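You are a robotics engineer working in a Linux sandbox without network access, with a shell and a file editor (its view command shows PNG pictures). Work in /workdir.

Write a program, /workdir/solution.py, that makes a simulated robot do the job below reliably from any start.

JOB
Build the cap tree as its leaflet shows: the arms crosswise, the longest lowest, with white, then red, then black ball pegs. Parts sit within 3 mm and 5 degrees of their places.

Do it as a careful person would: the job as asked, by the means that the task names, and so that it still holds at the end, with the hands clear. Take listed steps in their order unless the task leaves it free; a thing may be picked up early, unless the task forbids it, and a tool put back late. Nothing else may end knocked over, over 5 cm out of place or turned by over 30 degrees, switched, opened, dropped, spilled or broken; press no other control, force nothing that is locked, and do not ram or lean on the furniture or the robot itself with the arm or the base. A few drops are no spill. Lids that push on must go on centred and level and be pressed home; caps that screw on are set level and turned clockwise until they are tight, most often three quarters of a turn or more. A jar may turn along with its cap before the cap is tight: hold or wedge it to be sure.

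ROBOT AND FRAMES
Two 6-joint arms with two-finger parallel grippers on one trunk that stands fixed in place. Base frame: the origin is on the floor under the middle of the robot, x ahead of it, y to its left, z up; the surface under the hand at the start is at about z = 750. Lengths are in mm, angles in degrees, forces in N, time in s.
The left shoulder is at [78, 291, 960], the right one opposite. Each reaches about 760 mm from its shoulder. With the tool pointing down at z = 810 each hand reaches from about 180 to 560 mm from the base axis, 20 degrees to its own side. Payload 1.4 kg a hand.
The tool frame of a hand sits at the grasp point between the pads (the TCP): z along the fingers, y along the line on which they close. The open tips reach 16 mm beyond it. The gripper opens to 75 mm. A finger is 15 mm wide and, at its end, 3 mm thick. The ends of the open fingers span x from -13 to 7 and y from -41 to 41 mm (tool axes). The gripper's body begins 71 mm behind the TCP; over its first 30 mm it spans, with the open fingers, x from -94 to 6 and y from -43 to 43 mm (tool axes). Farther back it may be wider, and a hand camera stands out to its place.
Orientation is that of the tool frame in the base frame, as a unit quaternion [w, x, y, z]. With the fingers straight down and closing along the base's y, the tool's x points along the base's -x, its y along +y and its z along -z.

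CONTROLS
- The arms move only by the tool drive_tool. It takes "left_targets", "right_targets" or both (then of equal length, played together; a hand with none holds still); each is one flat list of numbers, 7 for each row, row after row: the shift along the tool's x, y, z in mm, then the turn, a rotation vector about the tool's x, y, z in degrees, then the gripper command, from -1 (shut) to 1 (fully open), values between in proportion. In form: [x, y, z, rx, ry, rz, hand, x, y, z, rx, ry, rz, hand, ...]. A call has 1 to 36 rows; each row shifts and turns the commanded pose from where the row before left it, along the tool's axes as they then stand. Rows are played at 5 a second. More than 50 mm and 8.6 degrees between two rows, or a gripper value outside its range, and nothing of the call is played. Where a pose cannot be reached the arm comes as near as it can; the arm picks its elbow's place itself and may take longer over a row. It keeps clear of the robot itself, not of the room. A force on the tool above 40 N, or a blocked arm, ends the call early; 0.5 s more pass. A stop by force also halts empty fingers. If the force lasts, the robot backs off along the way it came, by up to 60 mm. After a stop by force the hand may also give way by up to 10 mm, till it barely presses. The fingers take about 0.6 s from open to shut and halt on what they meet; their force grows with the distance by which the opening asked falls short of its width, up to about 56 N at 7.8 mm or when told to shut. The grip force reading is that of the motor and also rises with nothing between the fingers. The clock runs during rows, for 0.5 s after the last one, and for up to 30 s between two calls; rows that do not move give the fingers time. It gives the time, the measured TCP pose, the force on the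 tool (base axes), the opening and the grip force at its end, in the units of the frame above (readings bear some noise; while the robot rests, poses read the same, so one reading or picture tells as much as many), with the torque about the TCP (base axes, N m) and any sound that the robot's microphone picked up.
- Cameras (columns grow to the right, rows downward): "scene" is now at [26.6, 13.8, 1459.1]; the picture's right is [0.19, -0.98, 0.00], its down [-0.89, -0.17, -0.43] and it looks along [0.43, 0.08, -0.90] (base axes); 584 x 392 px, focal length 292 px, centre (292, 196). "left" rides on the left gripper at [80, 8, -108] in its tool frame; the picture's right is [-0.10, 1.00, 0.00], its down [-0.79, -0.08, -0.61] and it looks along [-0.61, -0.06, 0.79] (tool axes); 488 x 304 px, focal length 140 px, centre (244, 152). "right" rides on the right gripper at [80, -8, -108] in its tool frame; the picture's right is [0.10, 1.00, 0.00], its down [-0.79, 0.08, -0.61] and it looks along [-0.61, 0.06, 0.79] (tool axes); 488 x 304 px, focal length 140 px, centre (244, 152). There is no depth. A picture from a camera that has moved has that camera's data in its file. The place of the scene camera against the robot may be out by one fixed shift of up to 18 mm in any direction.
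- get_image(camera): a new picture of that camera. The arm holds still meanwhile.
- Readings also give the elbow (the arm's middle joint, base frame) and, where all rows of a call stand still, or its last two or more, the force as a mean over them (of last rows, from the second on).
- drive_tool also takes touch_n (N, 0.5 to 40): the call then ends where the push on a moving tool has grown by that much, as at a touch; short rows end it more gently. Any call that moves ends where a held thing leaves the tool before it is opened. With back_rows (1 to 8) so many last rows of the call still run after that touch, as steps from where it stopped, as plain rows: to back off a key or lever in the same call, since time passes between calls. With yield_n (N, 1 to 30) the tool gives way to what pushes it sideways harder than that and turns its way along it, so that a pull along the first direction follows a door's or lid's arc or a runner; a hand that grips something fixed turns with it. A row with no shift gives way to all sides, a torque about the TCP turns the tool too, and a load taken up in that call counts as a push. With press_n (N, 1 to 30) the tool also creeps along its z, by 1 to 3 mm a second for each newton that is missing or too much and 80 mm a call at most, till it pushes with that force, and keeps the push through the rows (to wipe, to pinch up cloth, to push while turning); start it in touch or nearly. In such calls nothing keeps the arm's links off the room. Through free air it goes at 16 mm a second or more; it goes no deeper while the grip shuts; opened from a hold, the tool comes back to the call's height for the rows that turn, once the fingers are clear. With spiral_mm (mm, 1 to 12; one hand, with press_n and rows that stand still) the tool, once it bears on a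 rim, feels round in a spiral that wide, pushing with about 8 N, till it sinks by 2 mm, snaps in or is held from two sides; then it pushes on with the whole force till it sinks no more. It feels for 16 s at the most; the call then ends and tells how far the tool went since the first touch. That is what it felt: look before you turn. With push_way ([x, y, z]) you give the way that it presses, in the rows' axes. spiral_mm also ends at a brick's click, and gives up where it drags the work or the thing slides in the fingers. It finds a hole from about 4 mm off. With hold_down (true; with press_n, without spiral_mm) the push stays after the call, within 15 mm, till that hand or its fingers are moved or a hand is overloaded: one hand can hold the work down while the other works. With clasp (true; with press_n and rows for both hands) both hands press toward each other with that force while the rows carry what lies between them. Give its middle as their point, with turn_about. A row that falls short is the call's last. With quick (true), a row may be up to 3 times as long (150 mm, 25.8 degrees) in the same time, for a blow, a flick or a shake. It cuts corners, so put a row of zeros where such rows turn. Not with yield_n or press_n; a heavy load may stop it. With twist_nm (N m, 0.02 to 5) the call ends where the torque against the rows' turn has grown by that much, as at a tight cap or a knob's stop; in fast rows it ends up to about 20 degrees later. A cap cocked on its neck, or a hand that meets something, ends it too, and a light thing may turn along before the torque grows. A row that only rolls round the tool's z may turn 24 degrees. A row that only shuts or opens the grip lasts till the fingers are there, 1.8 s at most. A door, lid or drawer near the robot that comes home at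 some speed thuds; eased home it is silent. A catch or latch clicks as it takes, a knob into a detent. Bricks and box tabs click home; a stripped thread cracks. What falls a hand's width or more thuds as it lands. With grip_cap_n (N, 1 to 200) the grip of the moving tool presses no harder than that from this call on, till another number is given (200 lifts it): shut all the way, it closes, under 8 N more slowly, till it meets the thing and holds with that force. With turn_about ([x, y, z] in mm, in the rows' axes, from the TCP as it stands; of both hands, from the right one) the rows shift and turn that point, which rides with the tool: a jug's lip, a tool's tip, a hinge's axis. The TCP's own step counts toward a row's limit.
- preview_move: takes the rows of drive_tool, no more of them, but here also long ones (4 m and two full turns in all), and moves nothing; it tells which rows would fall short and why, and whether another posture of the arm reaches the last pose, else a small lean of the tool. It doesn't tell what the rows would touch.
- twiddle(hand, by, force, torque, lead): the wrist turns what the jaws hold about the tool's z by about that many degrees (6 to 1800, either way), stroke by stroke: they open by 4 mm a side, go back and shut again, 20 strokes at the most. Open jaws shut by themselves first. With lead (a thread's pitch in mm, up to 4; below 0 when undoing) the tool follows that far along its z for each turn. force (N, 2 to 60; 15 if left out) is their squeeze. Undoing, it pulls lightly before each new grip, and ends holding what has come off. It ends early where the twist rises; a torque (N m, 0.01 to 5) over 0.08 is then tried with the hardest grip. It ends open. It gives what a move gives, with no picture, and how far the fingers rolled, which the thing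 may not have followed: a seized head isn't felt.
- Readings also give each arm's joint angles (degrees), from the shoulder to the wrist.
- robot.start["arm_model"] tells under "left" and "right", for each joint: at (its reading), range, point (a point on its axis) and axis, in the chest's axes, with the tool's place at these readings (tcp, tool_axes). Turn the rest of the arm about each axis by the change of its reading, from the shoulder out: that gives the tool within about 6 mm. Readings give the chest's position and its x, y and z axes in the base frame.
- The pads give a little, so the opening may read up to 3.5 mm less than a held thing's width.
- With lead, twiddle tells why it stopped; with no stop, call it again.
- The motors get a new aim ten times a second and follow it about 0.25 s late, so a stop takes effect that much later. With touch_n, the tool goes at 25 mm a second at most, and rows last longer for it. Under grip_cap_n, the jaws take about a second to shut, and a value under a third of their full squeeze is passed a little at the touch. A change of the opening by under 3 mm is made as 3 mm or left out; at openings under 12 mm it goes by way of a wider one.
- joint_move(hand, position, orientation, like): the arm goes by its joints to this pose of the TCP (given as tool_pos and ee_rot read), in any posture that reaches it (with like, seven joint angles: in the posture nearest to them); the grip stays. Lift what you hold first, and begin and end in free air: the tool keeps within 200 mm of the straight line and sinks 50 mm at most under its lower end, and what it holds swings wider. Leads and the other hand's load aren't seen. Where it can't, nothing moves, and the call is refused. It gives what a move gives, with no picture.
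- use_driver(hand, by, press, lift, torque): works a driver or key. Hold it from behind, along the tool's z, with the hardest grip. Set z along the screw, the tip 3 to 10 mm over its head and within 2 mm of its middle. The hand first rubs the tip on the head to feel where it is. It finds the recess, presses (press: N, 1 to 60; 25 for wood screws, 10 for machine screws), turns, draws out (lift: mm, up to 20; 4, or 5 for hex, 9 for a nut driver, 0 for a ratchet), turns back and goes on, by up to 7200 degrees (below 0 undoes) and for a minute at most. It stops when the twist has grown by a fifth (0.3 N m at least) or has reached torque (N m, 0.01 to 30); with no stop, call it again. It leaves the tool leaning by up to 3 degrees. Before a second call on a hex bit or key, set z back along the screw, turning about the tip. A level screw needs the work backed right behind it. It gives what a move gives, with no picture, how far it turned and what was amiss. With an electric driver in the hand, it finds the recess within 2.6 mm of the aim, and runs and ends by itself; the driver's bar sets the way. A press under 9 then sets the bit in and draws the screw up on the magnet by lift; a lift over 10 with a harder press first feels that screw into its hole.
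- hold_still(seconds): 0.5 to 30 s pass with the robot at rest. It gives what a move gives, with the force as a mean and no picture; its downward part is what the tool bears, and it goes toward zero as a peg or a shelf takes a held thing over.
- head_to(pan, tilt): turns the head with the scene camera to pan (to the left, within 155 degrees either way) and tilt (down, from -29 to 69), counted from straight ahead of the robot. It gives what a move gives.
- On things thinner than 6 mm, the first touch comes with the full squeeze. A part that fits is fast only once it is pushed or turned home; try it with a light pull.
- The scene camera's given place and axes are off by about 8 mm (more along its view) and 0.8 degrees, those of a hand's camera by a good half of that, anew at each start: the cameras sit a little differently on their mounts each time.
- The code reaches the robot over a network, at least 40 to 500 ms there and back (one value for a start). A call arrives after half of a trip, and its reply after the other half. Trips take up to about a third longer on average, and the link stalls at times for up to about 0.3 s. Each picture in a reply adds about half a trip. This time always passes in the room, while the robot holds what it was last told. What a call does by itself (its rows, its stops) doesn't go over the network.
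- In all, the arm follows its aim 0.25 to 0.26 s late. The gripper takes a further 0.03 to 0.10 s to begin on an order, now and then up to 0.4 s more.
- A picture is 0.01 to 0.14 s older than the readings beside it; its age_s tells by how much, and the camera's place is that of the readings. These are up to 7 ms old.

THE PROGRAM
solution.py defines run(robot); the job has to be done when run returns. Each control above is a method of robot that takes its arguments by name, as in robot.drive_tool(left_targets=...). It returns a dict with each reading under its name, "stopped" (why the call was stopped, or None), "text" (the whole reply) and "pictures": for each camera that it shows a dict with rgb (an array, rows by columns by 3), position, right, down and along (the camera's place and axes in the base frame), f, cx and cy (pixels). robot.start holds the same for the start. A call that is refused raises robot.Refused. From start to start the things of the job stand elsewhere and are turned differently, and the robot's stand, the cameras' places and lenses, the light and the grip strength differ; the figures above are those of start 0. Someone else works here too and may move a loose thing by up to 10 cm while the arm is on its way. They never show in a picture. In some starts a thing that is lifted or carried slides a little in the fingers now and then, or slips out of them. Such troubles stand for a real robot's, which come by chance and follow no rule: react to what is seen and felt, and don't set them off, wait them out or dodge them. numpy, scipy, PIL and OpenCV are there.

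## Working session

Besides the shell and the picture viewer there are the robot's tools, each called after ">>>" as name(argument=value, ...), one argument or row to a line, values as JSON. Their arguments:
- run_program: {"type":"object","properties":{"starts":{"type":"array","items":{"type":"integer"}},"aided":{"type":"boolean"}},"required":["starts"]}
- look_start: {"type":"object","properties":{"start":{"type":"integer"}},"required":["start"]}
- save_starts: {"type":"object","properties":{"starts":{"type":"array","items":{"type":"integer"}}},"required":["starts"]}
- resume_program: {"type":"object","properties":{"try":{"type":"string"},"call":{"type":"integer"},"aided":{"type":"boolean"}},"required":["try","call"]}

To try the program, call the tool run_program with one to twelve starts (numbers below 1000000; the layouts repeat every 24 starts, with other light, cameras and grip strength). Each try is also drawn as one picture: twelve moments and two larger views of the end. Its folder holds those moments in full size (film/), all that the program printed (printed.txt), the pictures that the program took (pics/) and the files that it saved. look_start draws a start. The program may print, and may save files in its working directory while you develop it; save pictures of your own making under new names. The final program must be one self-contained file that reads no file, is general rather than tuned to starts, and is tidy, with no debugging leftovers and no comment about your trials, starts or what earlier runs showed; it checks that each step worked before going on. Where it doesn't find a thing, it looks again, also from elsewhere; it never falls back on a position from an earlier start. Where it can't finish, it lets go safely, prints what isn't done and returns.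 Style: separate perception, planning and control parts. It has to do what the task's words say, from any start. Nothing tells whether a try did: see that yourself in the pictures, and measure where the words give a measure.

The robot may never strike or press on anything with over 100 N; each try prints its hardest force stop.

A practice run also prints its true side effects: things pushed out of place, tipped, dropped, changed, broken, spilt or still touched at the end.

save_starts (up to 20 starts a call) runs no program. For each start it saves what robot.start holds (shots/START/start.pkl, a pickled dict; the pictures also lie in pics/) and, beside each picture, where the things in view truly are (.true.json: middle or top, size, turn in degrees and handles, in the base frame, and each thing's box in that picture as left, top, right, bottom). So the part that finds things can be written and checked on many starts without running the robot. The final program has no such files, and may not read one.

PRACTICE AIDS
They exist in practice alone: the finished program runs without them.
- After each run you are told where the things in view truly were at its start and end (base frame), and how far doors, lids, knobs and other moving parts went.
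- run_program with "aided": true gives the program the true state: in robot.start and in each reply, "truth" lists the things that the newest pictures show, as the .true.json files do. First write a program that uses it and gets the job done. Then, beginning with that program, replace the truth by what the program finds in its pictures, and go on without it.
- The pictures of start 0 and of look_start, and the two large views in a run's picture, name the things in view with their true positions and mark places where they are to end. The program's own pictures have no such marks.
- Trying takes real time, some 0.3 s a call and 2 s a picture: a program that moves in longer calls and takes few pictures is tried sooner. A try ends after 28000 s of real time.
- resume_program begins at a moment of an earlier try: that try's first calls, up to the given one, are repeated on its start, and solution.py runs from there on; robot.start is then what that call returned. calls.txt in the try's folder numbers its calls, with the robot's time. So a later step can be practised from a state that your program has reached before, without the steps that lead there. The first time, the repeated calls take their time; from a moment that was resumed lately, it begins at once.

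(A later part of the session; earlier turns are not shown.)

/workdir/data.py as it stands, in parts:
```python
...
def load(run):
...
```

>>> run_program(
  starts=[137,138,139,140,141,142,143,144,145,146],
)

```text
start 137: the program ran to its end; ended at 900 s after 501 calls; force stops 0; side effects: none; picture: runs/037_start137/film.png
truly, at the start (base frame, mm): tree foot middle [432.0, 2.0, 819.0], turned -96.0 degrees; long arm middle [467.0, 230.0, 765.0], turned 0.0 degrees; ball peg middle [505.0, -278.0, 788.0], turned -66.0 degrees; ball peg middle [391.0, -278.0, 788.0], turned 45.0 degrees; trunk block middle [681.0, 15.0, 796.0], turned 98.0 degrees; medium arm middle [516.0, 337.0, 764.0], turned -10.0 degrees; ball peg middle [487.0, -145.0, 790.0], turned -90.0 degrees; ball peg middle [287.0, -216.0, 780.0], turned 58.0 degrees; trunk block middle [576.0, -147.0, 810.0], turned -40.0 degrees; short arm middle [467.0, 165.0, 765.0], turned 0.0 degrees; ball peg middle [487.0, -220.0, 790.0], turned -90.0 degrees; ball peg middle [415.0, -145.0, 790.0], turned -90.0 degrees; tree top middle [569.0, -275.0, 796.0], turned 2.0 degrees; cap tree board middle [467.0, 20.0, 761.0], turned -90.0 degrees; cap brush middle [559.0, -428.0, 766.0], turned -62.0 degrees; box lid middle [613.0, 508.0, 850.0], turned -88.0 degrees
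truly, at the end (base frame, mm): tree foot middle [432.0, 1.0, 819.0], turned -95.0 degrees; long arm middle [431.0, 1.0, 855.0], turned -4.0 degrees; ball peg middle [288.0, 12.0, 879.0], turned -51.0 degrees; trunk block middle [432.0, 1.0, 1000.0], turned 176.0 degrees; medium arm middle [432.0, 1.0, 941.0], turned -95.0 degrees; ball peg middle [422.0, -113.0, 965.0], turned -174.0 degrees; ball peg middle [442.0, 115.0, 965.0], turned 59.0 degrees; trunk block middle [432.0, 1.0, 914.0], turned -5.0 degrees; short arm middle [432.0, 1.0, 1027.0], turned -4.0 degrees; ball peg middle [349.0, 7.0, 1051.0], turned -101.0 degrees; ball peg middle [516.0, -4.0, 1051.0], turned -88.0 degrees; tree top middle [432.0, 1.0, 1072.0], turned -4.0 degrees; box lid middle [613.0, 508.0, 850.0], turned -88.0 degrees; cap brush middle [559.0, -428.0, 766.0], turned -62.0 degrees; baseball cap middle [622.0, 514.0, 799.0], its own corners [[473.0, 580.0, 765.0], [483.0, 430.0, 763.0], [693.0, 438.0, 765.0], [750.0, 607.0, 812.0]], 68% lying open; baseball cap middle [644.0, 504.0, 824.0], its own corners [[515.0, 584.0, 788.0], [515.0, 441.0, 777.0], [723.0, 430.0, 810.0], [720.0, 566.0, 832.0]], 71% lying open
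truly, parts that move: lint roller roll turns from 0 (shut) to 360 (open) degrees: 0 at the start, 0 to 0 on the way, 0 at the end
Shifted: the block sits badly in the hand.
Misplaced: the block did not stay where it was put.
The cap tree is built.

start 138: the program ran to its end; ended at 856 s after 513 calls; force stops 0; side effects: none; picture: runs/037_start138/film.png
truly, at the start (base frame, mm): tree foot middle [296.0, 96.0, 819.0], turned 98.0 degrees; long arm middle [365.0, 330.0, 765.0], turned 0.0 degrees; ball peg middle [251.0, -181.0, 788.0], turned 63.0 degrees; ball peg middle [412.0, -183.0, 788.0], turned 97.0 degrees; trunk block middle [487.0, 201.0, 810.0], turned 88.0 degrees; medium arm middle [365.0, 395.0, 765.0], turned 0.0 degrees; ball peg middle [384.0, -45.0, 790.0], turned -90.0 degrees; ball peg middle [203.0, -42.0, 788.0], turned 19.0 degrees; trunk block middle [346.0, -185.0, 810.0], turned 72.0 degrees; short arm middle [365.0, 265.0, 765.0], turned 0.0 degrees; ball peg middle [384.0, -120.0, 790.0], turned -90.0 degrees; ball peg middle [487.0, -67.0, 788.0], turned -116.0 degrees; tree top middle [478.0, -141.0, 796.0], turned -114.0 degrees; cap tree board middle [365.0, 120.0, 761.0], turned -90.0 degrees; cap brush middle [459.0, -328.0, 766.0], turned -62.0 degrees; cap tree leaflet middle [690.0, 194.0, 883.0], turned -84.0 degrees
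truly, at the end (base frame, mm): tree foot middle [296.0, 96.0, 819.0], turned 98.0 degrees; long arm middle [296.0, 96.0, 855.0], turned -82.0 degrees; ball peg middle [276.0, 238.0, 879.0], turned 151.0 degrees; ball peg middle [316.0, -47.0, 879.0], turned -176.0 degrees; trunk block middle [296.0, 96.0, 914.0], turned 97.0 degrees; medium arm middle [296.0, 96.0, 941.0], turned 7.0 degrees; ball peg middle [410.0, 110.0, 965.0], turned -166.0 degrees; ball peg middle [184.0, 82.0, 965.0], turned -65.0 degrees; trunk block middle [296.0, 96.0, 1000.0], turned 98.0 degrees; short arm middle [296.0, 96.0, 1027.0], turned -83.0 degrees; ball peg middle [286.0, 179.0, 1051.0], turned -154.0 degrees; ball peg middle [306.0, 13.0, 1051.0], turned -89.0 degrees; tree top middle [296.0, 96.0, 1072.0], turned -82.0 degrees; lint roller roll middle [472.0, -507.0, 776.0], turned to 0.0 degrees (shut 0.0, open 360.0); cap brush middle [459.0, -328.0, 766.0], turned -62.0 degrees; lint roller middle [465.0, -558.0, 776.0], turned 82.0 degrees
truly, parts that move: lint roller roll turns from 0 (shut) to 360 (open) degrees: 0 at the start, 0 to 0 on the way, 0 at the end
The cap tree is built.

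start 139: the program ran to its end; ended at 744 s after 539 calls; force stops 0; side effects: none; picture: runs/037_start139/film.png
truly, at the start (base frame, mm): tree foot middle [435.0, -30.0, 819.0], turned -90.0 degrees; long arm middle [273.0, 54.0, 765.0], turned -89.0 degrees; ball peg middle [290.0, -195.0, 790.0], turned -90.0 degrees; ball peg middle [346.0, -346.0, 780.0], turned -132.0 degrees; trunk block middle [556.0, 12.0, 810.0], turned -113.0 degrees; medium arm middle [366.0, 285.0, 764.0], turned -169.0 degrees; ball peg middle [478.0, -255.0, 788.0], turned 72.0 degrees; ball peg middle [447.0, -353.0, 780.0], turned -103.0 degrees; trunk block middle [551.0, -263.0, 810.0], turned -132.0 degrees; short arm middle [451.0, 151.0, 765.0], turned 13.0 degrees; ball peg middle [253.0, -348.0, 780.0], turned -68.0 degrees; ball peg middle [362.0, -195.0, 790.0], turned -90.0 degrees; tree top middle [526.0, -336.0, 796.0], turned 36.0 degrees; cap tree board middle [415.0, -30.0, 761.0], turned -90.0 degrees; cap brush middle [509.0, -478.0, 766.0], turned -62.0 degrees
truly, at the end (base frame, mm): tree foot middle [436.0, -31.0, 819.0], turned -89.0 degrees; long arm middle [436.0, -31.0, 855.0], turned -89.0 degrees; ball peg middle [434.0, 113.0, 879.0], turned -106.0 degrees; ball peg middle [438.0, -174.0, 879.0], turned -93.0 degrees; trunk block middle [435.0, -31.0, 914.0], turned -90.0 degrees; medium arm middle [435.0, -31.0, 941.0], turned -180.0 degrees; ball peg middle [549.0, -30.0, 965.0], turned 98.0 degrees; ball peg middle [321.0, -32.0, 965.0], turned -45.0 degrees; trunk block middle [435.0, -31.0, 1000.0], turned -180.0 degrees; short arm middle [436.0, -31.0, 1027.0], turned 90.0 degrees; ball peg middle [436.0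, -115.0, 1051.0], turned 28.0 degrees; ball peg middle [435.0, 53.0, 1051.0], turned -80.0 degrees; tree top middle [435.0, -31.0, 1072.0], turned 91.0 degrees; box lid middle [563.0, 458.0, 850.0], turned -88.0 degrees; cap brush middle [509.0, -478.0, 766.0], turned -62.0 degrees; baseball cap middle [572.0, 464.0, 799.0], its own corners [[423.0, 530.0, 765.0], [433.0, 380.0, 763.0], [643.0, 388.0, 765.0], [700.0, 557.0, 812.0]], 68% lying open
truly, parts that move: lint roller roll turns from 0 (shut) to 360 (open) degrees: 0 at the start, 0 to 0 on the way, 0 at the end
The cap tree is built.

start 140: the program ran to its end; ended at 798 s after 510 calls; force stops 0; side effects: none; picture: runs/037_start140/film.png
truly, at the start (base frame, mm): tree foot middle [389.0, -27.0, 819.0], turned -90.0 degrees; long arm middle [369.0, 183.0, 765.0], turned 0.0 degrees; ball peg middle [243.0, -192.0, 790.0], turned -90.0 degrees; ball peg middle [315.0, -267.0, 790.0], turned -90.0 degrees; trunk block middle [537.0, -96.0, 810.0], turned -135.0 degrees; medium arm middle [388.0, 268.0, 765.0], turned 173.0 degrees; ball peg middle [453.0, -241.0, 788.0], turned 92.0 degrees; ball peg middle [240.0, -466.0, 766.0], turned -175.0 degrees; trunk block middle [375.0, -334.0, 810.0], turned 27.0 degrees; short arm middle [369.0, 118.0, 765.0], turned 0.0 degrees; ball peg middle [305.0, -347.0, 780.0], turned -90.0 degrees; ball peg middle [315.0, -192.0, 790.0], turned -90.0 degrees; tree top middle [510.0, -311.0, 796.0], turned -50.0 degrees; cap tree board middle [369.0, -27.0, 761.0], turned -90.0 degrees; cap brush middle [459.0, -478.0, 766.0], turned -62.0 degrees; cap tree leaflet middle [687.0, 57.0, 883.0], turned -88.0 degrees
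truly, at the end (base frame, mm): tree foot middle [388.0, -28.0, 819.0], turned -89.0 degrees; long arm middle [388.0, -27.0, 855.0], turned 1.0 degrees; ball peg middle [244.0, -30.0, 879.0], turned -160.0 degrees; trunk block middle [388.0, -27.0, 914.0], turned -179.0 degrees; medium arm middle [387.0, -27.0, 941.0], turned 90.0 degrees; ball peg middle [388.0, -141.0, 965.0], turned -24.0 degrees; ball peg middle [386.0, 87.0, 965.0], turned 138.0 degrees; trunk block middle [387.0, -27.0, 1000.0], turned 91.0 degrees; short arm middle [387.0, -27.0, 1027.0], turned 1.0 degrees; ball peg middle [304.0, -29.0, 1051.0], turned -80.0 degrees; ball peg middle [471.0, -26.0, 1051.0], turned -19.0 degrees; tree top middle [388.0, -27.0, 1072.0], turned 2.0 degrees; box lid middle [513.0, 458.0, 850.0], turned -88.0 degrees; cap brush middle [459.0, -478.0, 766.0], turned -62.0 degrees; baseball cap middle [522.0, 464.0, 799.0], its own corners [[373.0, 530.0, 765.0], [383.0, 380.0, 763.0], [593.0, 388.0, 765.0], [650.0, 557.0, 812.0]], 68% lying open; baseball cap middle [544.0, 454.0, 824.0], its own corners [[415.0, 534.0, 788.0], [415.0, 391.0, 777.0], [623.0, 380.0, 810.0], [620.0, 516.0, 832.0]], 71% lying open
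truly, parts that move: lint roller roll turns from 0 (shut) to 360 (open) degrees: 0 at the start, 0 to 0 on the way, 0 at the end
The cap tree is built.

start 141: the program ran to its end; ended at 918 s after 591 calls; force stops 0; side effects: none; picture: runs/037_start141/film.png
truly, at the start (base frame, mm): tree foot middle [343.0, 12.0, 819.0], turned 75.0 degrees; long arm middle [415.0, 230.0, 765.0], turned 0.0 degrees; ball peg middle [234.0, -190.0, 780.0], turned 138.0 degrees; ball peg middle [345.0, -303.0, 780.0], turned -4.0 degrees; trunk block middle [522.0, -21.0, 810.0], turned -138.0 degrees; medium arm middle [362.0, 307.0, 765.0], turned 3.0 degrees; ball peg middle [434.0, -145.0, 790.0], turned -90.0 degrees; ball peg middle [406.0, -487.0, 766.0], turned 14.0 degrees; trunk block middle [580.0, -184.0, 810.0], turned -117.0 degrees; short arm middle [415.0, 165.0, 765.0], turned 0.0 degrees; ball peg middle [503.0, -272.0, 788.0], turned 21.0 degrees; ball peg middle [262.0, -283.0, 788.0], turned 59.0 degrees; tree top middle [570.0, -246.0, 796.0], turned 179.0 degrees; cap tree board middle [415.0, 20.0, 761.0], turned -90.0 degrees; cap brush middle [509.0, -428.0, 766.0], turned -62.0 degrees
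truly, at the end (base frame, mm): tree foot middle [343.0, 12.0, 819.0], turned 75.0 degrees; long arm middle [343.0, 12.0, 855.0], turned -105.0 degrees; ball peg middle [306.0, -127.0, 879.0], turned -5.0 degrees; ball peg middle [380.0, 151.0, 879.0], turned 88.0 degrees; trunk block middle [343.0, 12.0, 914.0], turned 166.0 degrees; medium arm middle [343.0, 12.0, 941.0], turned -14.0 degrees; ball peg middle [233.0, 41.0, 965.0], turned -93.0 degrees; ball peg middle [454.0, -16.0, 965.0], turned -75.0 degrees; trunk block middle [343.0, 12.0, 1000.0], turned -14.0 degrees; short arm middle [343.0, 12.0, 1027.0], turned 75.0 degrees; ball peg middle [322.0, -69.0, 1051.0], turned 146.0 degrees; ball peg middle [365.0, 93.0, 1051.0], turned 59.0 degrees; tree top middle [343.0, 12.0, 1072.0], turned -104.0 degrees; cap brush middle [509.0, -428.0, 766.0], turned -62.0 degrees; box lid middle [563.0, 508.0, 850.0], turned -88.0 degrees; baseball cap middle [572.0, 514.0, 799.0], its own corners [[423.0, 580.0, 765.0], [433.0, 430.0, 763.0], [643.0, 438.0, 765.0], [700.0, 607.0, 812.0]], 68% lying open
truly, parts that move: lint roller roll turns from 0 (shut) to 360 (open) degrees: 0 at the start, 0 to 0 on the way, 0 at the end
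Shifted: the block lies otherwise than thought.
Misplaced: the red peg slipped out of the fingers.
The cap tree is built.

start 142: the program ran to its end; ended at 1230 s after 667 calls; force stops 0; side effects: none; picture: runs/037_start142/film.png
truly, at the start (base frame, mm): tree foot middle [435.0, 54.0, 819.0], turned 161.0 degrees; long arm middle [465.0, 280.0, 765.0], turned 0.0 degrees; ball peg middle [340.0, -95.0, 790.0], turned -90.0 degrees; ball peg middle [412.0, -170.0, 790.0], turned -90.0 degrees; trunk block middle [686.0, 102.0, 788.0], turned 23.0 degrees; medium arm middle [465.0, 345.0, 765.0], turned 0.0 degrees; ball peg middle [706.0, -177.0, 766.0], turned 74.0 degrees; ball peg middle [319.0, -220.0, 788.0], turned 55.0 degrees; trunk block middle [609.0, -106.0, 810.0], turned -163.0 degrees; short arm middle [465.0, 215.0, 765.0], turned 0.0 degrees; ball peg middle [415.0, -229.0, 788.0], turned -176.0 degrees; ball peg middle [468.0, -266.0, 766.0], turned 89.0 degrees; tree top middle [575.0, -278.0, 772.0], turned 175.0 degrees; box lid middle [613.0, 558.0, 850.0], turned -88.0 degrees; baseball cap middle [622.0, 564.0, 799.0], its own corners [[473.0, 630.0, 765.0], [483.0, 480.0, 763.0], [693.0, 488.0, 765.0], [750.0, 657.0, 812.0]], 68% lying open; baseball cap middle [619.0, 564.0, 796.0], its own corners [[483.0, 636.0, 756.0], [489.0, 482.0, 756.0], [697.0, 503.0, 764.0], [698.0, 638.0, 766.0]], 70% lying open
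truly, at the end (base frame, mm): tree foot middle [435.0, 56.0, 819.0], turned 162.0 degrees; long arm middle [435.0, 56.0, 855.0], turned -108.0 degrees; ball peg middle [479.0, 193.0, 879.0], turned -72.0 degrees; ball peg middle [391.0, -81.0, 879.0], turned -104.0 degrees; trunk block middle [435.0, 56.0, 1000.0], turned -18.0 degrees; medium arm middle [435.0, 56.0, 941.0], turned -18.0 degrees; ball peg middle [543.0, 21.0, 965.0], turned 174.0 degrees; ball peg middle [327.0, 91.0, 965.0], turned 157.0 degrees; trunk block middle [435.0, 56.0, 914.0], turned -108.0 degrees; short arm middle [435.0, 57.0, 1027.0], turned 72.0 degrees; ball peg middle [461.0, 137.0, 1051.0], turned 167.0 degrees; ball peg middle [409.0, -23.0, 1051.0], turned -94.0 degrees; tree top middle [435.0, 57.0, 1072.0], turned -18.0 degrees; cap brush middle [560.0, -382.0, 766.0], turned -61.0 degrees; box lid middle [613.0, 558.0, 850.0], turned -88.0 degrees; lint roller roll middle [572.0, -557.0, 776.0], turned to 0.0 degrees (shut 0.0, open 360.0)
truly, parts that move: lint roller roll turns from 0 (shut) to 360 (open) degrees: 0 at the start, 0 to 0 on the way, 0 at the end
Misplaced: the medium arm is not where it was.
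Shifted: the block sits badly in the hand.
The cap tree is built.

start 143: the program ran to its end; ended at 771 s after 505 calls; force stops 0; side effects: none; picture: runs/037_start143/film.png
truly, at the start (base frame, mm): tree foot middle [363.0, 56.0, 819.0], turned -16.0 degrees; long arm middle [415.0, 280.0, 765.0], turned 0.0 degrees; ball peg middle [290.0, -95.0, 790.0], turned -90.0 degrees; ball peg middle [443.0, -248.0, 780.0], turned -153.0 degrees; trunk block middle [584.0, 21.0, 810.0], turned 172.0 degrees; medium arm middle [388.0, 370.0, 765.0], turned -19.0 degrees; ball peg middle [434.0, -95.0, 790.0], turned -90.0 degrees; ball peg middle [286.0, -217.0, 788.0], turned 116.0 degrees; trunk block middle [540.0, -130.0, 810.0], turned -90.0 degrees; short arm middle [415.0, 215.0, 765.0], turned 0.0 degrees; ball peg middle [488.0, -112.0, 788.0], turned -99.0 degrees; ball peg middle [362.0, -95.0, 790.0], turned -90.0 degrees; tree top middle [540.0, -205.0, 796.0], turned -90.0 degrees; cap tree board middle [415.0, 70.0, 761.0], turned -90.0 degrees; cap brush middle [509.0, -378.0, 766.0], turned -62.0 degrees; lint roller roll middle [522.0, -557.0, 776.0], turned to 0.0 degrees (shut 0.0, open 360.0)
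truly, at the end (base frame, mm): tree foot middle [363.0, 56.0, 819.0], turned -15.0 degrees; long arm middle [363.0, 55.0, 855.0], turned -14.0 degrees; ball peg middle [502.0, 20.0, 879.0], turned -66.0 degrees; ball peg middle [223.0, 91.0, 879.0], turned -87.0 degrees; trunk block middle [363.0, 55.0, 1000.0], turned 164.0 degrees; medium arm middle [363.0, 56.0, 941.0], turned -105.0 degrees; ball peg middle [333.0, -54.0, 965.0], turned -93.0 degrees; ball peg middle [392.0, 166.0, 965.0], turned 117.0 degrees; trunk block middle [363.0, 56.0, 914.0], turned -15.0 degrees; short arm middle [363.0, 55.0, 1027.0], turned -16.0 degrees; ball peg middle [282.0, 79.0, 1051.0], turned -84.0 degrees; ball peg middle [444.0, 32.0, 1051.0], turned -110.0 degrees; tree top middle [362.0, 55.0, 1072.0], turned -16.0 degrees; cap brush middle [509.0, -378.0, 766.0], turned -62.0 degrees; box lid middle [563.0, 558.0, 850.0], turned -88.0 degrees; lint roller roll middle [522.0, -557.0, 776.0], turned to 0.0 degrees (shut 0.0, open 360.0)
truly, parts that move: lint roller roll turns from 0 (shut) to 360 (open) degrees: 0 at the start, 0 to 0 on the way, 0 at the end
Shifted: the long arm lies otherwise than thought.
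The cap tree is built.

start 144: the program ran to its end; ended at 1391 s after 796 calls; force stops 0; side effects: none; picture: runs/037_start144/film.png
truly, at the start (base frame, mm): tree foot middle [343.0, 88.0, 819.0], turned 94.0 degrees; long arm middle [365.0, 330.0, 765.0], turned 0.0 degrees; ball peg middle [241.0, -175.0, 788.0], turned 180.0 degrees; ball peg middle [299.0, -159.0, 788.0], turned -15.0 degrees; trunk block middle [539.0, 105.0, 810.0], turned 120.0 degrees; medium arm middle [365.0, 395.0, 765.0], turned 0.0 degrees; ball peg middle [384.0, -45.0, 790.0], turned -90.0 degrees; ball peg middle [182.0, -102.0, 780.0], turned 139.0 degrees; trunk block middle [454.0, -180.0, 810.0], turned 5.0 degrees; short arm middle [365.0, 265.0, 765.0], turned 0.0 degrees; ball peg middle [590.0, -109.0, 766.0], turned -59.0 degrees; ball peg middle [312.0, -45.0, 790.0], turned -90.0 degrees; tree top middle [517.0, -189.0, 796.0], turned -179.0 degrees; cap tree board middle [365.0, 120.0, 761.0], turned -90.0 degrees; cap brush middle [459.0, -328.0, 766.0], turned -62.0 degrees; lint roller roll middle [472.0, -507.0, 776.0], turned to 0.0 degrees (shut 0.0, open 360.0)
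truly, at the end (base frame, mm): tree foot middle [343.0, 88.0, 819.0], turned 94.0 degrees; long arm middle [343.0, 88.0, 855.0], turned 5.0 degrees; ball peg middle [487.0, 100.0, 879.0], turned -81.0 degrees; ball peg middle [200.0, 76.0, 879.0], turned -22.0 degrees; trunk block middle [343.0, 88.0, 1000.0], turned -176.0 degrees; medium arm middle [343.0, 88.0, 941.0], turned -86.0 degrees; ball peg middle [352.0, -26.0, 965.0], turned -85.0 degrees; ball peg middle [335.0, 202.0, 965.0], turned -139.0 degrees; trunk block middle [343.0, 88.0, 914.0], turned 95.0 degrees; short arm middle [344.0, 88.0, 1027.0], turned 4.0 degrees; ball peg middle [427.0, 94.0, 1051.0], turned -117.0 degrees; ball peg middle [259.0, 83.0, 1051.0], turned -131.0 degrees; tree top middle [344.0, 88.0, 1072.0], turned -86.0 degrees; lint roller roll middle [472.0, -507.0, 776.0], turned to 0.0 degrees (shut 0.0, open 360.0); cap brush middle [459.0, -328.0, 766.0], turned -62.0 degrees; lint roller middle [465.0, -558.0, 776.0], turned 82.0 degrees
truly, parts that move: lint roller roll turns from 0 (shut) to 360 (open) degrees: 0 at the start, 0 to 0 on the way, 0 at the end
Trouble: the red peg is hidden from the left camera.
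Trouble: the red peg is hidden from the left camera.
Trouble: the red peg is hidden from the right camera.
Trouble: the red peg is hidden from the left camera.
Trouble: the red peg is hidden from the right camera.
Trouble: the red peg is hidden from the left camera.
Trouble: the red peg is hidden from the right camera.
Trouble: the red peg is hidden from the left camera.
Trouble: the red peg is hidden from the right camera.
The cap tree is built.

start 145: the program ran to its end; ended at 852 s after 547 calls; force stops 0; side effects: none; picture: runs/037_start145/film.png
truly, at the start (base frame, mm): tree foot middle [476.0, 143.0, 819.0], turned -94.0 degrees; long arm middle [515.0, 380.0, 765.0], turned 0.0 degrees; ball peg middle [334.0, 2.0, 780.0], turned -143.0 degrees; ball peg middle [477.0, -159.0, 780.0], turned 39.0 degrees; trunk block middle [686.0, 115.0, 810.0], turned -32.0 degrees; medium arm middle [515.0, 445.0, 765.0], turned 0.0 degrees; ball peg middle [391.0, -145.0, 780.0], turned -76.0 degrees; ball peg middle [534.0, 5.0, 790.0], turned 23.0 degrees; trunk block middle [640.0, -30.0, 810.0], turned -90.0 degrees; short arm middle [550.0, 291.0, 765.0], turned 179.0 degrees; ball peg middle [591.0, -147.0, 780.0], turned 75.0 degrees; ball peg middle [462.0, 5.0, 790.0], turned -90.0 degrees; tree top middle [661.0, -92.0, 796.0], turned 158.0 degrees; cap tree board middle [515.0, 170.0, 761.0], turned -90.0 degrees; cap brush middle [609.0, -278.0, 766.0], turned -62.0 degrees
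truly, at the end (base frame, mm): tree foot middle [436.0, 144.0, 819.0], turned -67.0 degrees; long arm middle [436.0, 144.0, 855.0], turned 23.0 degrees; ball peg middle [569.0, 200.0, 879.0], turned 179.0 degrees; ball peg middle [303.0, 89.0, 879.0], turned 169.0 degrees; trunk block middle [436.0, 145.0, 1000.0], turned -158.0 degrees; medium arm middle [436.0, 144.0, 941.0], turned -67.0 degrees; ball peg middle [390.0, 249.0, 965.0], turned -76.0 degrees; ball peg middle [481.0, 39.0, 965.0], turned 0.0 degrees; trunk block middle [436.0, 144.0, 914.0], turned -67.0 degrees; short arm middle [436.0, 145.0, 1027.0], turned -158.0 degrees; ball peg middle [358.0, 113.0, 1051.0], turned 126.0 degrees; ball peg middle [514.0, 177.0, 1051.0], turned 176.0 degrees; tree top middle [436.0, 145.0, 1072.0], turned -157.0 degrees; lint roller roll middle [622.0, -457.0, 776.0], turned to 0.0 degrees (shut 0.0, open 360.0); lint roller middle [615.0, -508.0, 776.0], turned 82.0 degrees
truly, parts that move: lint roller roll turns from 0 (shut) to 360 (open) degrees: 0 at the start, 0 to 0 on the way, 0 at the end
The cap tree is built.

start 146: the program ran to its end; ended at 907 s after 500 calls; force stops 0; side effects: none; picture: runs/037_start146/film.png
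truly, at the start (base frame, mm): tree foot middle [487.0, 66.0, 819.0], turned -91.0 degrees; long arm middle [471.0, 276.0, 765.0], turned -1.0 degrees; ball peg middle [286.0, -246.0, 780.0], turned -98.0 degrees; ball peg middle [585.0, -137.0, 788.0], turned 58.0 degrees; trunk block middle [632.0, 96.0, 810.0], turned 142.0 degrees; medium arm middle [472.0, 341.0, 765.0], turned -1.0 degrees; ball peg middle [484.0, -99.0, 790.0], turned -91.0 degrees; ball peg middle [339.0, -172.0, 790.0], turned -91.0 degrees; trunk block middle [421.0, -319.0, 767.0], turned -174.0 degrees; short arm middle [470.0, 211.0, 765.0], turned -1.0 degrees; ball peg middle [524.0, -192.0, 788.0], turned 178.0 degrees; ball peg middle [368.0, -257.0, 780.0], turned 74.0 degrees; tree top middle [597.0, -231.0, 796.0], turned 133.0 degrees; cap tree board middle [467.0, 66.0, 761.0], turned -91.0 degrees; lint roller roll middle [572.0, -557.0, 776.0], turned to 0.0 degrees (shut 0.0, open 360.0); cap brush middle [559.0, -378.0, 766.0], turned -62.0 degrees
truly, at the end (base frame, mm): tree foot middle [447.0, 66.0, 819.0], turned -66.0 degrees; long arm middle [447.0, 66.0, 855.0], turned -66.0 degrees; ball peg middle [388.0, 197.0, 879.0], turned -64.0 degrees; ball peg middle [507.0, -65.0, 879.0], turned 88.0 degrees; trunk block middle [447.0, 66.0, 914.0], turned 115.0 degrees; medium arm middle [447.0, 66.0, 941.0], turned 24.0 degrees; ball peg middle [343.0, 19.0, 965.0], turned -156.0 degrees; ball peg middle [551.0, 113.0, 965.0], turned -42.0 degrees; trunk block middle [447.0, 66.0, 1000.0], turned -65.0 degrees; short arm middle [447.0, 66.0, 1027.0], turned -65.0 degrees; ball peg middle [483.0, -10.0, 1051.0], turned -121.0 degrees; ball peg middle [413.0,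 142.0, 1051.0], turned 100.0 degrees; tree top middle [447.0, 66.0, 1072.0], turned 114.0 degrees; cap brush middle [559.0, -378.0, 766.0], turned -62.0 degrees; box lid middle [613.0, 558.0, 850.0], turned -88.0 degrees; lint roller roll middle [572.0, -557.0, 776.0], turned to 0.0 degrees (shut 0.0, open 360.0)
truly, parts that move: lint roller roll turns from 0 (shut) to 360 (open) degrees: 0 at the start, 0 to 0 on the way, 0 at the end
The cap tree is built.
```

```bash
cd /workdir && md5sum solution.py && ls runs/037_start137 runs/037_start137/film && cat > v037.py <<'E'
import numpy as np
# foot(x,y,yaw); arms (x,y,yaw); blocks/top (x,y,yaw); pegs by level
D={137:dict(f=(432,1,-95),a=[(431,1,-4),(432,1,-95),(432,1,-4)],b=[(432,1,176),(432,1,-5),(432,1,-4)],p=[[(288,12)],[(422,-113),(442,115)],[(349,7),(516,-4)]]),
138:dict(f=(296,96,98),a=[(296,96,-82),(296,96,7),(296,96,-83)],b=[(296,96,97),(296,96,98),(296,96,-82)],p=[[(276,238),(316,-47)],[(410,110),(184,82)],[(286,179),(306,13)]]),
139:dict(f=(436,-31,-89),a=[(436,-31,-89),(435,-31,-180),(436,-31,90)],b=[(435,-31,-90),(435,-31,-180),(435,-31,91)],p=[[(434,113),(438,-174)],[(549,-30),(321,-32)],[(436,-115),(435,53)]]),
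140:dict(f=(388,-28,-89),a=[(388,-27,1),(387,-27,90),(387,-27,1)],b=[(388,-27,-179),(387,-27,91),(388,-27,2)],p=[[(244,-30)],[(388,-141),(386,87)],[(304,-29),(471,-26)]]),
141:dict(f=(343,12,75),a=[(343,12,-105),(343,12,-14),(343,12,75)],b=[(343,12,166),(343,12,-14),(343,12,-104)],p=[[(306,-127),(380,151)],[(233,41),(454,-16)],[(322,-69),(365,93)]]),
142:dict(f=(435,56,162),a=[(435,56,-108),(435,56,-18),(435,57,72)],b=[(435,56,-18),(435,56,-108),(435,57,-18)],p=[[(479,193),(391,-81)],[(543,21),(327,91)],[(461,137),(409,-23)]]),
143:dict(f=(363,56,-15),a=[(363,55,-14),(363,56,-105),(363,55,-16)],b=[(363,55,164),(363,56,-15),(362,55,-16)],p=[[(502,20),(223,91)],[(333,-54),(392,166)],[(282,79),(444,32)]]),
144:dict(f=(343,88,94),a=[(343,88,5),(343,88,-86),(344,88,4)],b=[(343,88,-176),(343,88,95),(344,88,-86)],p=[[(487,100),(200,76)],[(352,-26),(335,202)],[(427,94),(259,83)]]),
145:dict(f=(436,144,-67),a=[(436,144,23),(436,144,-67),(436,145,-158)],b=[(436,145,-158),(436,144,-67),(436,145,-157)],p=[[(569,200),(303,89)],[(390,249),(481,39)],[(358,113),(514,177)]]),
146:dict(f=(447,66,-66),a=[(447,66,-66),(447,66,24),(447,66,-65)],b=[(447,66,115),(447,66,-65),(447,66,114)],p=[[(388,197),(507,-65)],[(343,19),(551,113)],[(483,-10),(413,142)]])}
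def check(D):
  for s,d in D.items():
    f=np.array(d['f'],float);w=lambda a:(a+45)%90-45
    pos=max(np.hypot(*(np.array(t[:2])-f[:2])) for t in d['a']+d['b']);ang=max(abs(w(t[2]-f[2])) for t in d['a']+d['b'])
    y0=d['a'][0][2]-w(d['a'][0][2]-f[2]);e=[]
    for k,(r,P) in enumerate(zip((144,114,84),d['p'])):
        u=np.array([np.cos(np.radians(y0+90*k)),np.sin(np.radians(y0+90*k))])
        e+=[min(np.hypot(*(np.array(p)-f[:2]-sg*r*u)) for sg in(1,-1)) for p in P]
    print(s,'trunk/arms max %.1f mm, %.0f deg; cross %d %d; pegs'%(pos,ang,(d['a'][1][2]-d['a'][0][2])%180,(d['a'][2][2]-d['a'][1][2])%180),np.round(e,1))
if __name__=='__main__': check(D)
E
python3 v037.py; python3 - <<'E'
from PIL import Image
import glob
ims=[]
for s in range(137,147):
    im=Image.open('/workdir/runs/037_start%d/film.png'%s);ims.append(im.crop((960,400,1280,600)))
    f=sorted(glob.glob('/workdir/runs/037_start%d/pics/*_scene.png'%s))[-1];ims[-1]=Image.open(f).convert('RGB').crop((162,70,422,310)).resize((390,360),Image.LANCZOS)
M=Image.new('RGB',(390*5,720))
for i,im in enumerate(ims): M.paste(im,(390*(i%5),360*(i//5)))
M.save('/workdir/m.png')
E
```

```text
cc902c8188e53afdb8c6a364dd7b1c75  solution.py
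runs/037_start137:
calls.txt
film
film.png
pics
printed.txt
solution.py

runs/037_start137/film:
00_0s.png
01_25s.png
02_78s.png
03_127s.png
04_190s.png
05_243s.png
06_339s.png
07_420s.png
08_570s.png
09_694s.png
10_899s.png
11_900s.png
137 trunk/arms max 1.0 mm, 1 deg; cross 89 91; pegs [1.6 0.4 0.4 1.5 2.3]
138 trunk/arms max 0.0 mm, 1 deg; cross 89 90; pegs [0.6 0.4 2.2 2.1 1.7 1.7]
139 trunk/arms max 1.0 mm, 1 deg; cross 89 90; pegs [0.5 1.1 1.4 1.4 1.5 0.5]
140 trunk/arms max 1.4 mm, 1 deg; cross 89 91; pegs [0.5 2.2 1.  0.5 1.1]
141 trunk/arms max 0.0 mm, 1 deg; cross 91 89; pegs [0.3 0.3 0.5 1.7 0.8 0.3]
142 trunk/arms max 1.0 mm, 0 deg; cross 90 90; pegs [0.5 0.5 0.5 0.5 1.1 0.9]
143 trunk/arms max 1.4 mm, 1 deg; cross 89 89; pegs [1.3 2.4 0.5 0.5 1.3 2.3]
144 trunk/arms max 1.0 mm, 1 deg; cross 89 90; pegs [2.  2.1 1.1 0.3 0.2 0.9]
145 trunk/arms max 1.0 mm, 1 deg; cross 90 89; pegs [0.5 1.3 1.5 0.5 1.9 0.7]
146 trunk/arms max 0.0 mm, 1 deg; cross 90 91; pegs [0.7 1.5 0.6 0.6 2.  0.8]
```

View /workdir/m.png

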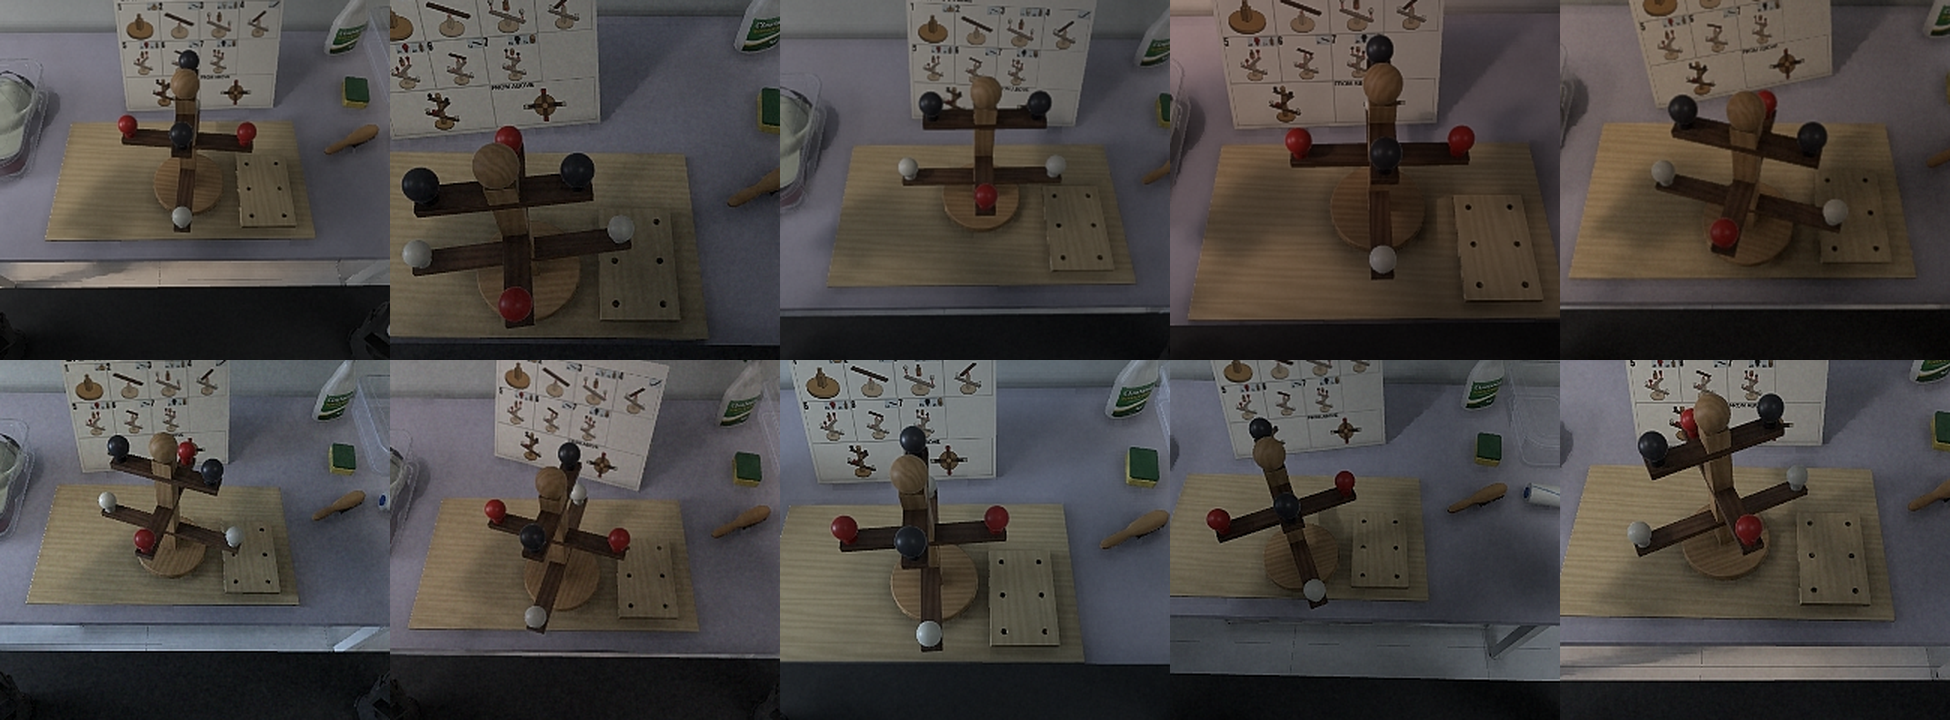

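```bash
cd /workdir && python3 - <<'E'
from PIL import Image,ImageDraw
import glob,json,numpy as np
out=[]
for s,p in ((137,(575,-9,891)),(140,(532,-25,891))):
    F=[f for f in sorted(glob.glob('runs/037_start%d/pics/*.png'%s)) if 'scene' not in f];c=[]
    for f in F[-24:]:
        j=json.load(open(f[:-4]+'.json'));d=np.array(p)-j['position'];z=d@j['along']
        u,v=j['cx']+j['f']*(d@j['right'])/z,j['cy']+j['f']*(d@j['down'])/z
        if z>50 and 15<u<473 and 15<v<290 and not(165<u<330 and v>135): c.append((f,u,v))
    for f,u,v in [c[-1],c[len(c)//2]]:
        im=Image.open(f).convert('RGB').resize((732,456),Image.LANCZOS);D=ImageDraw.Draw(im);D.ellipse((1.5*u-30,1.5*v-30,1.5*u+30,1.5*v+30),outline='yellow');D.text((4,4),f[5:]+' of '+F[-1][-14:],fill='yellow');out.append(im)
M=Image.new('RGB',(1464,912))
for i,im in enumerate(out): M.paste(im,(732*(i%2),456*(i//2)))
M.save('m.png')
E
```

```text
(no output)
```

View /workdir/m.png

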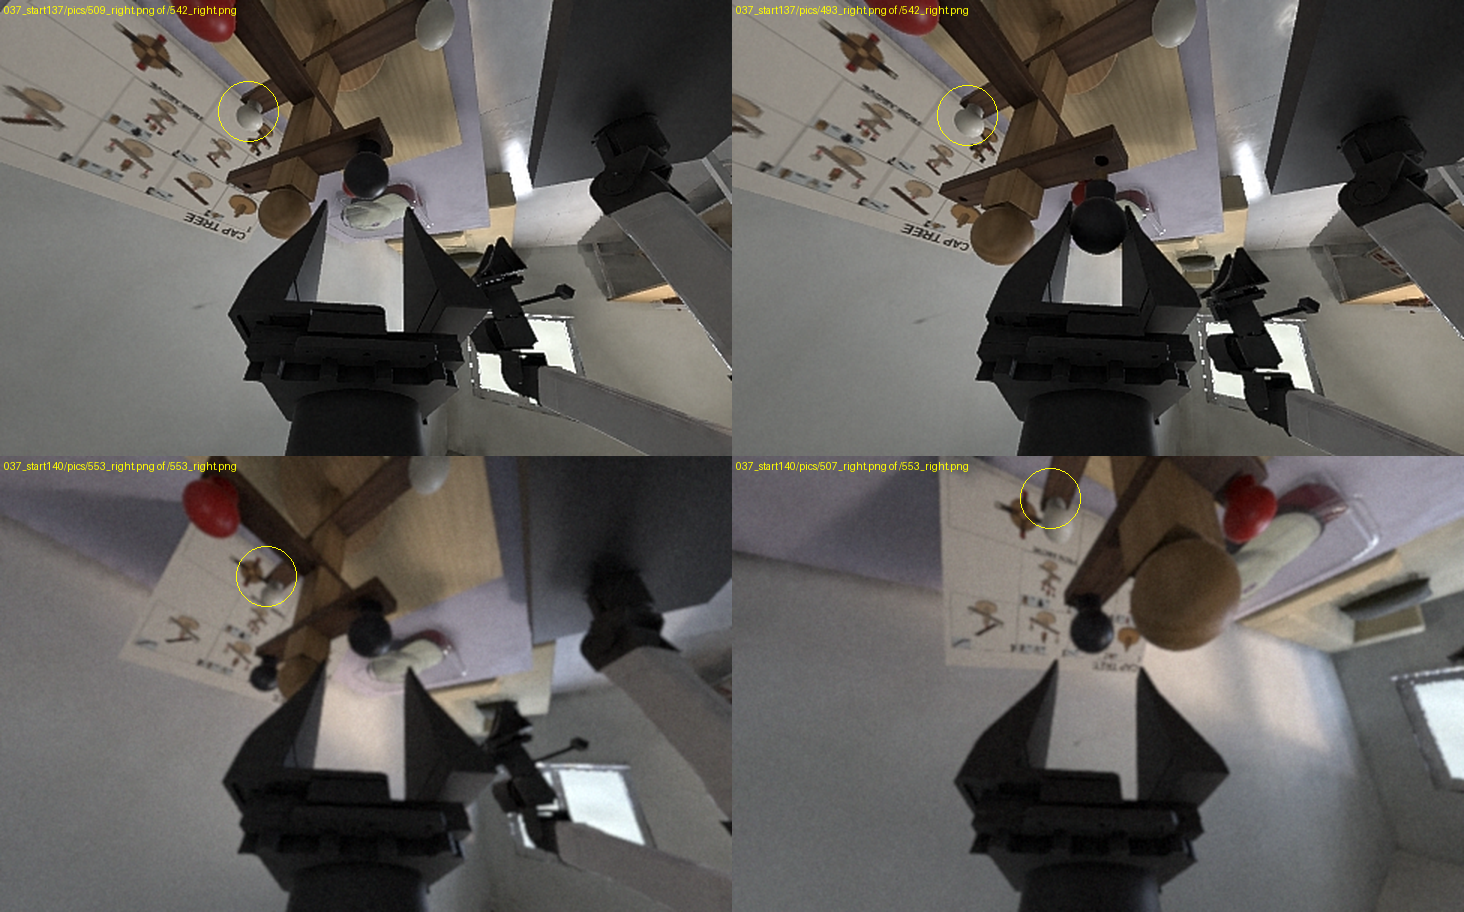

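View /workdir/runs/037_start144/film.png

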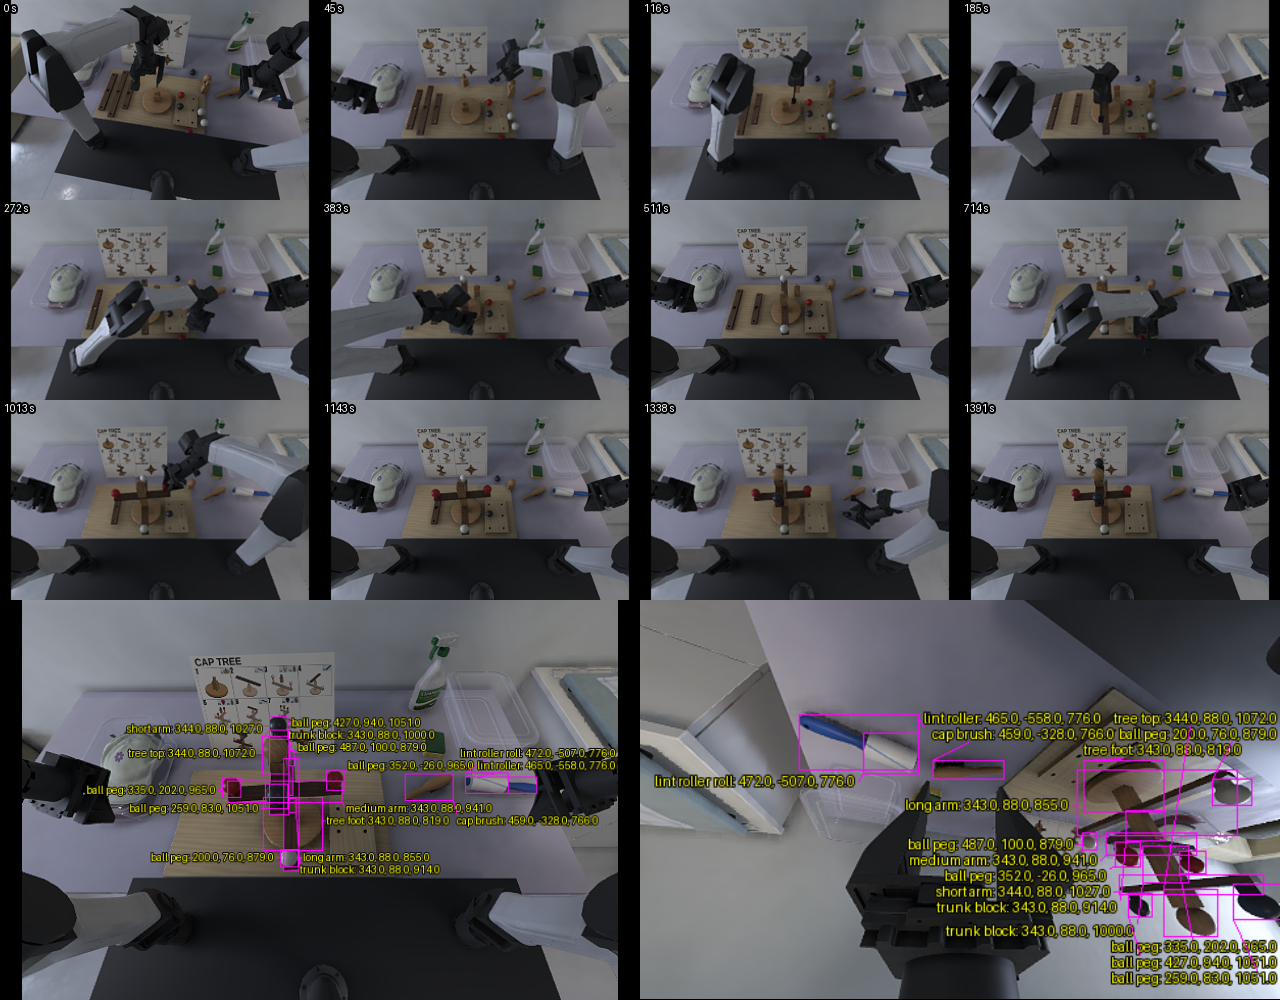

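```bash
cd /workdir && grep -n "get_image" runs/037_start144/calls.txt | awk '{print $1,$2,$3,$4,$5,$6,$7}' | sed -n '82,112p' | cut -c1-70 | tr '\n' ';'; echo; grep -n "def mask_shape" -A22 src/c_vision.py; grep -n "CHEST" src/*.py | cut -c1-190; ls runs/037_start144/pics/*.png | sed -n '88,122p' | xargs -n1 basename | tr '\n' ' '
```

```text
330:330 510.7 s get_image   ;333:333 521.7 s get_image   ;336:336 525.0 s get_image   ;342:342 532.0 s get_image   ;344:344 540.0 s get_image   ;346:346 542.5 s get_image   ;350:350 546.0 s get_image   ;356:356 552.1 s get_image   ;364:364 562.9 s get_image   ;368:368 579.0 s get_image   ;370:370 581.3 s get_image   ;376:376 588.2 s get_image   ;378:378 593.4 s get_image   ;380:380 595.9 s get_image   ;384:384 599.4 s get_image   ;390:390 605.4 s get_image   ;396:396 613.3 s get_image   ;400:400 642.0 s get_image   ;403:403 660.8 s get_image   ;407:407 687.3 s get_image   ;411:411 714.2 s get_image   ;415:415 742.3 s get_image   ;419:419 770.2 s get_image   ;423:423 796.9 s get_image   ;427:427 823.5 s get_image   ;431:431 848.7 s get_image   ;435:435 875.6 s get_image   ;438:438 878.7 s get_image   ;443:443 884.6 s get_image   ;446:446 898.0 s get_image   ;448:448 900.5 s get_image   ;
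111:    def mask_shape(self, shape, margin, unless):
112-        """Mask a fixed shape, but not where one of the bodies `unless` is in front of it."""
113-        rows, columns = self.free.shape
114-        uv = np.stack(np.meshgrid(np.arange(columns // 4) * 4 + 1.5, np.arange(rows // 4) * 4 + 1.5), -1)
115-        depths = self.sample(uv, self.depth_map(unless, 17)).reshape(-1, 1)
116-        ends = self.eye + np.where(depths > 0, depths, 2000) * self.ray(uv).reshape(-1, 3)
117-        hidden = shape.blocks(ends, self.eye, -margin)
118-        self.free[cv2.resize(np.uint8(hidden).reshape(uv.shape[:2]), (columns, rows)) > 0] = 0
119-
120-    def mask_spheres(self, centres, radii):
121-        uv, depth = self.project(centres)
122-        for p, d, r in zip(uv, depth, radii):
123-            if d > r and np.abs(p).max() < 3000:
124-                stretch = np.hypot(1, norm(p - self.middle) / self.f)
125-                cv2.circle(self.free, (int(p[0]), int(p[1])), int(self.f * r / d * stretch + 2), 0, -1)
126-
127-    def sees(self, points, blockers=()):
128-        """Which points lie in the free part of the picture with none of the (shape, pose) before them."""
129-        uv, depth = self.project(points)
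130-        ok = (depth > 15) & (uv > 3).all(1) & (uv < np.array(self.free.shape[::-1]) - 4).all(1)
131-        ok[ok] = self.free[uv[ok, 1].round().astype(int), uv[ok, 0].round().astype(int)] > 0
132-        for shape, T in blockers:
133-            d, c = points[ok] - self.eye, apply(T, shape.centre) - self.eye
src/b_robot.py:17:CHEST, CHEST_MARGIN = Shape([box(350, 850, 795, 850, -25)]), 18.0
src/b_robot.py:18:TRUNK = Shape(CHEST.solids + [cylinder(42, 850, 1500, 10)]
src/e_tracking.py:155:        view.mask_shape(CHEST, CHEST_MARGIN, [body for body in self.belief.bodies if body.kind != "board"])
src/g_room.py:120:        return np.maximum(self.distance(beam).min(1) < 4, 3 * CHEST.blocks(eyes, point - 15 * Z, -CHEST_MARGIN))
376_left.png 379_left.png 381_left.png 385_left.png 391_left.png 399_left.png 404_right.png 406_right.png 412_right.png 414_right.png 416_right.png 420_right.png 427_right.png 433_right.png 438_left.png 441_left.png 446_right.png 451_left.png 455_right.png 460_left.png 464_right.png 469_left.png 473_right.png 478_left.png 481_left.png 486_left.png 489_left.png 491_left.png 497_left.png 501_left.png 504_left.png 510_left.png 512_left.png 515_left.png 518_left.png 
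```

```bash
cd /workdir && export OMP_NUM_THREADS=1 && python3 - <<'E'
from PIL import Image,ImageDraw
import glob,json,numpy as np
out=[];p=np.array((182,-102,792))
for n in ('438_left','441_left','446_right','451_left','455_right','478_left'):
    f='runs/037_start144/pics/%s.png'%n
    j=json.load(open(f[:-4]+'.json'));d=p-j['position'];z=d@j['along']
    u,v=j['cx']+j['f']*(d@j['right'])/z,j['cy']+j['f']*(d@j['down'])/z
    im=Image.open(f).convert('RGB').resize((610,380),Image.LANCZOS);D=ImageDraw.Draw(im);D.ellipse((1.25*u-26,1.25*v-26,1.25*u+26,1.25*v+26),outline='yellow');D.text((4,4),n+' eye %s'%np.round(j['position']),fill='yellow');out.append(im)
M=Image.new('RGB',(1830,760))
for i,im in enumerate(out): M.paste(im,(610*(i%3),380*(i//3)))
M.save('m.png')
E
sed -n 108,122p src/g_room.py; grep -n "hides\|blind\|sight" src/h_plans.py src/g_room.py | cut -c1-170
```

```text
                 (norm(bulk[:, :, None] - self.neighbour, axis=-1) - self.bulk).min(2) - sizes, self._off_the_trunk(q)]
        if self.load:
            shape, held = self.load
            links = (centres - T[:, None, :3, 3]) @ T[:, :3, :3]
            skin = place_points(T @ held, shape.skin[::2])
            parts += [shape.distance(apply(inv(held), links)) - radii + 15, self.gaps(skin, 3),
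                      (norm(skin[:, ::4, None] - self.neighbour, axis=-1) - self.bulk).min(2)]
        return np.where(joint_margin(q) > 1, np.min([part.min(1) for part in parts], 0), -FAR)

    def cover(self, point, eyes):
        """How badly the point is hidden from each of the eyes: 1 by things, 3 by the robot's chest."""
        beam = point + np.linspace(0.25, 0.9, 12)[:, None] * (eyes[:, None] - point)
        return np.maximum(self.distance(beam).min(1) < 4, 3 * CHEST.blocks(eyes, point - 15 * Z, -CHEST_MARGIN))

    def route(self, start, goal):
src/h_plans.py:225:        whether the hand's camera has the body in sight, and earlier trouble in such a posture.
src/g_room.py:196:        sight = R @ unit(np.array([-0.25, 0, 1]))
src/g_room.py:197:        eyes = point - distance * sight
src/g_room.py:199:        good = np.flatnonzero((joint_margin(q) > 6) & (sight[:, 2] < -0.3))
src/g_room.py:200:        q, sight = q[good], sight[good]
src/g_room.py:204:        cost += ((np.degrees(np.arcsin(-sight[:, 2])) - slope) / 20) ** 2
src/g_room.py:206:            cost += 3 * np.maximum(np.abs(sight @ unit(point - eye)) - 0.5, 0) ** 2 / 0.2
```

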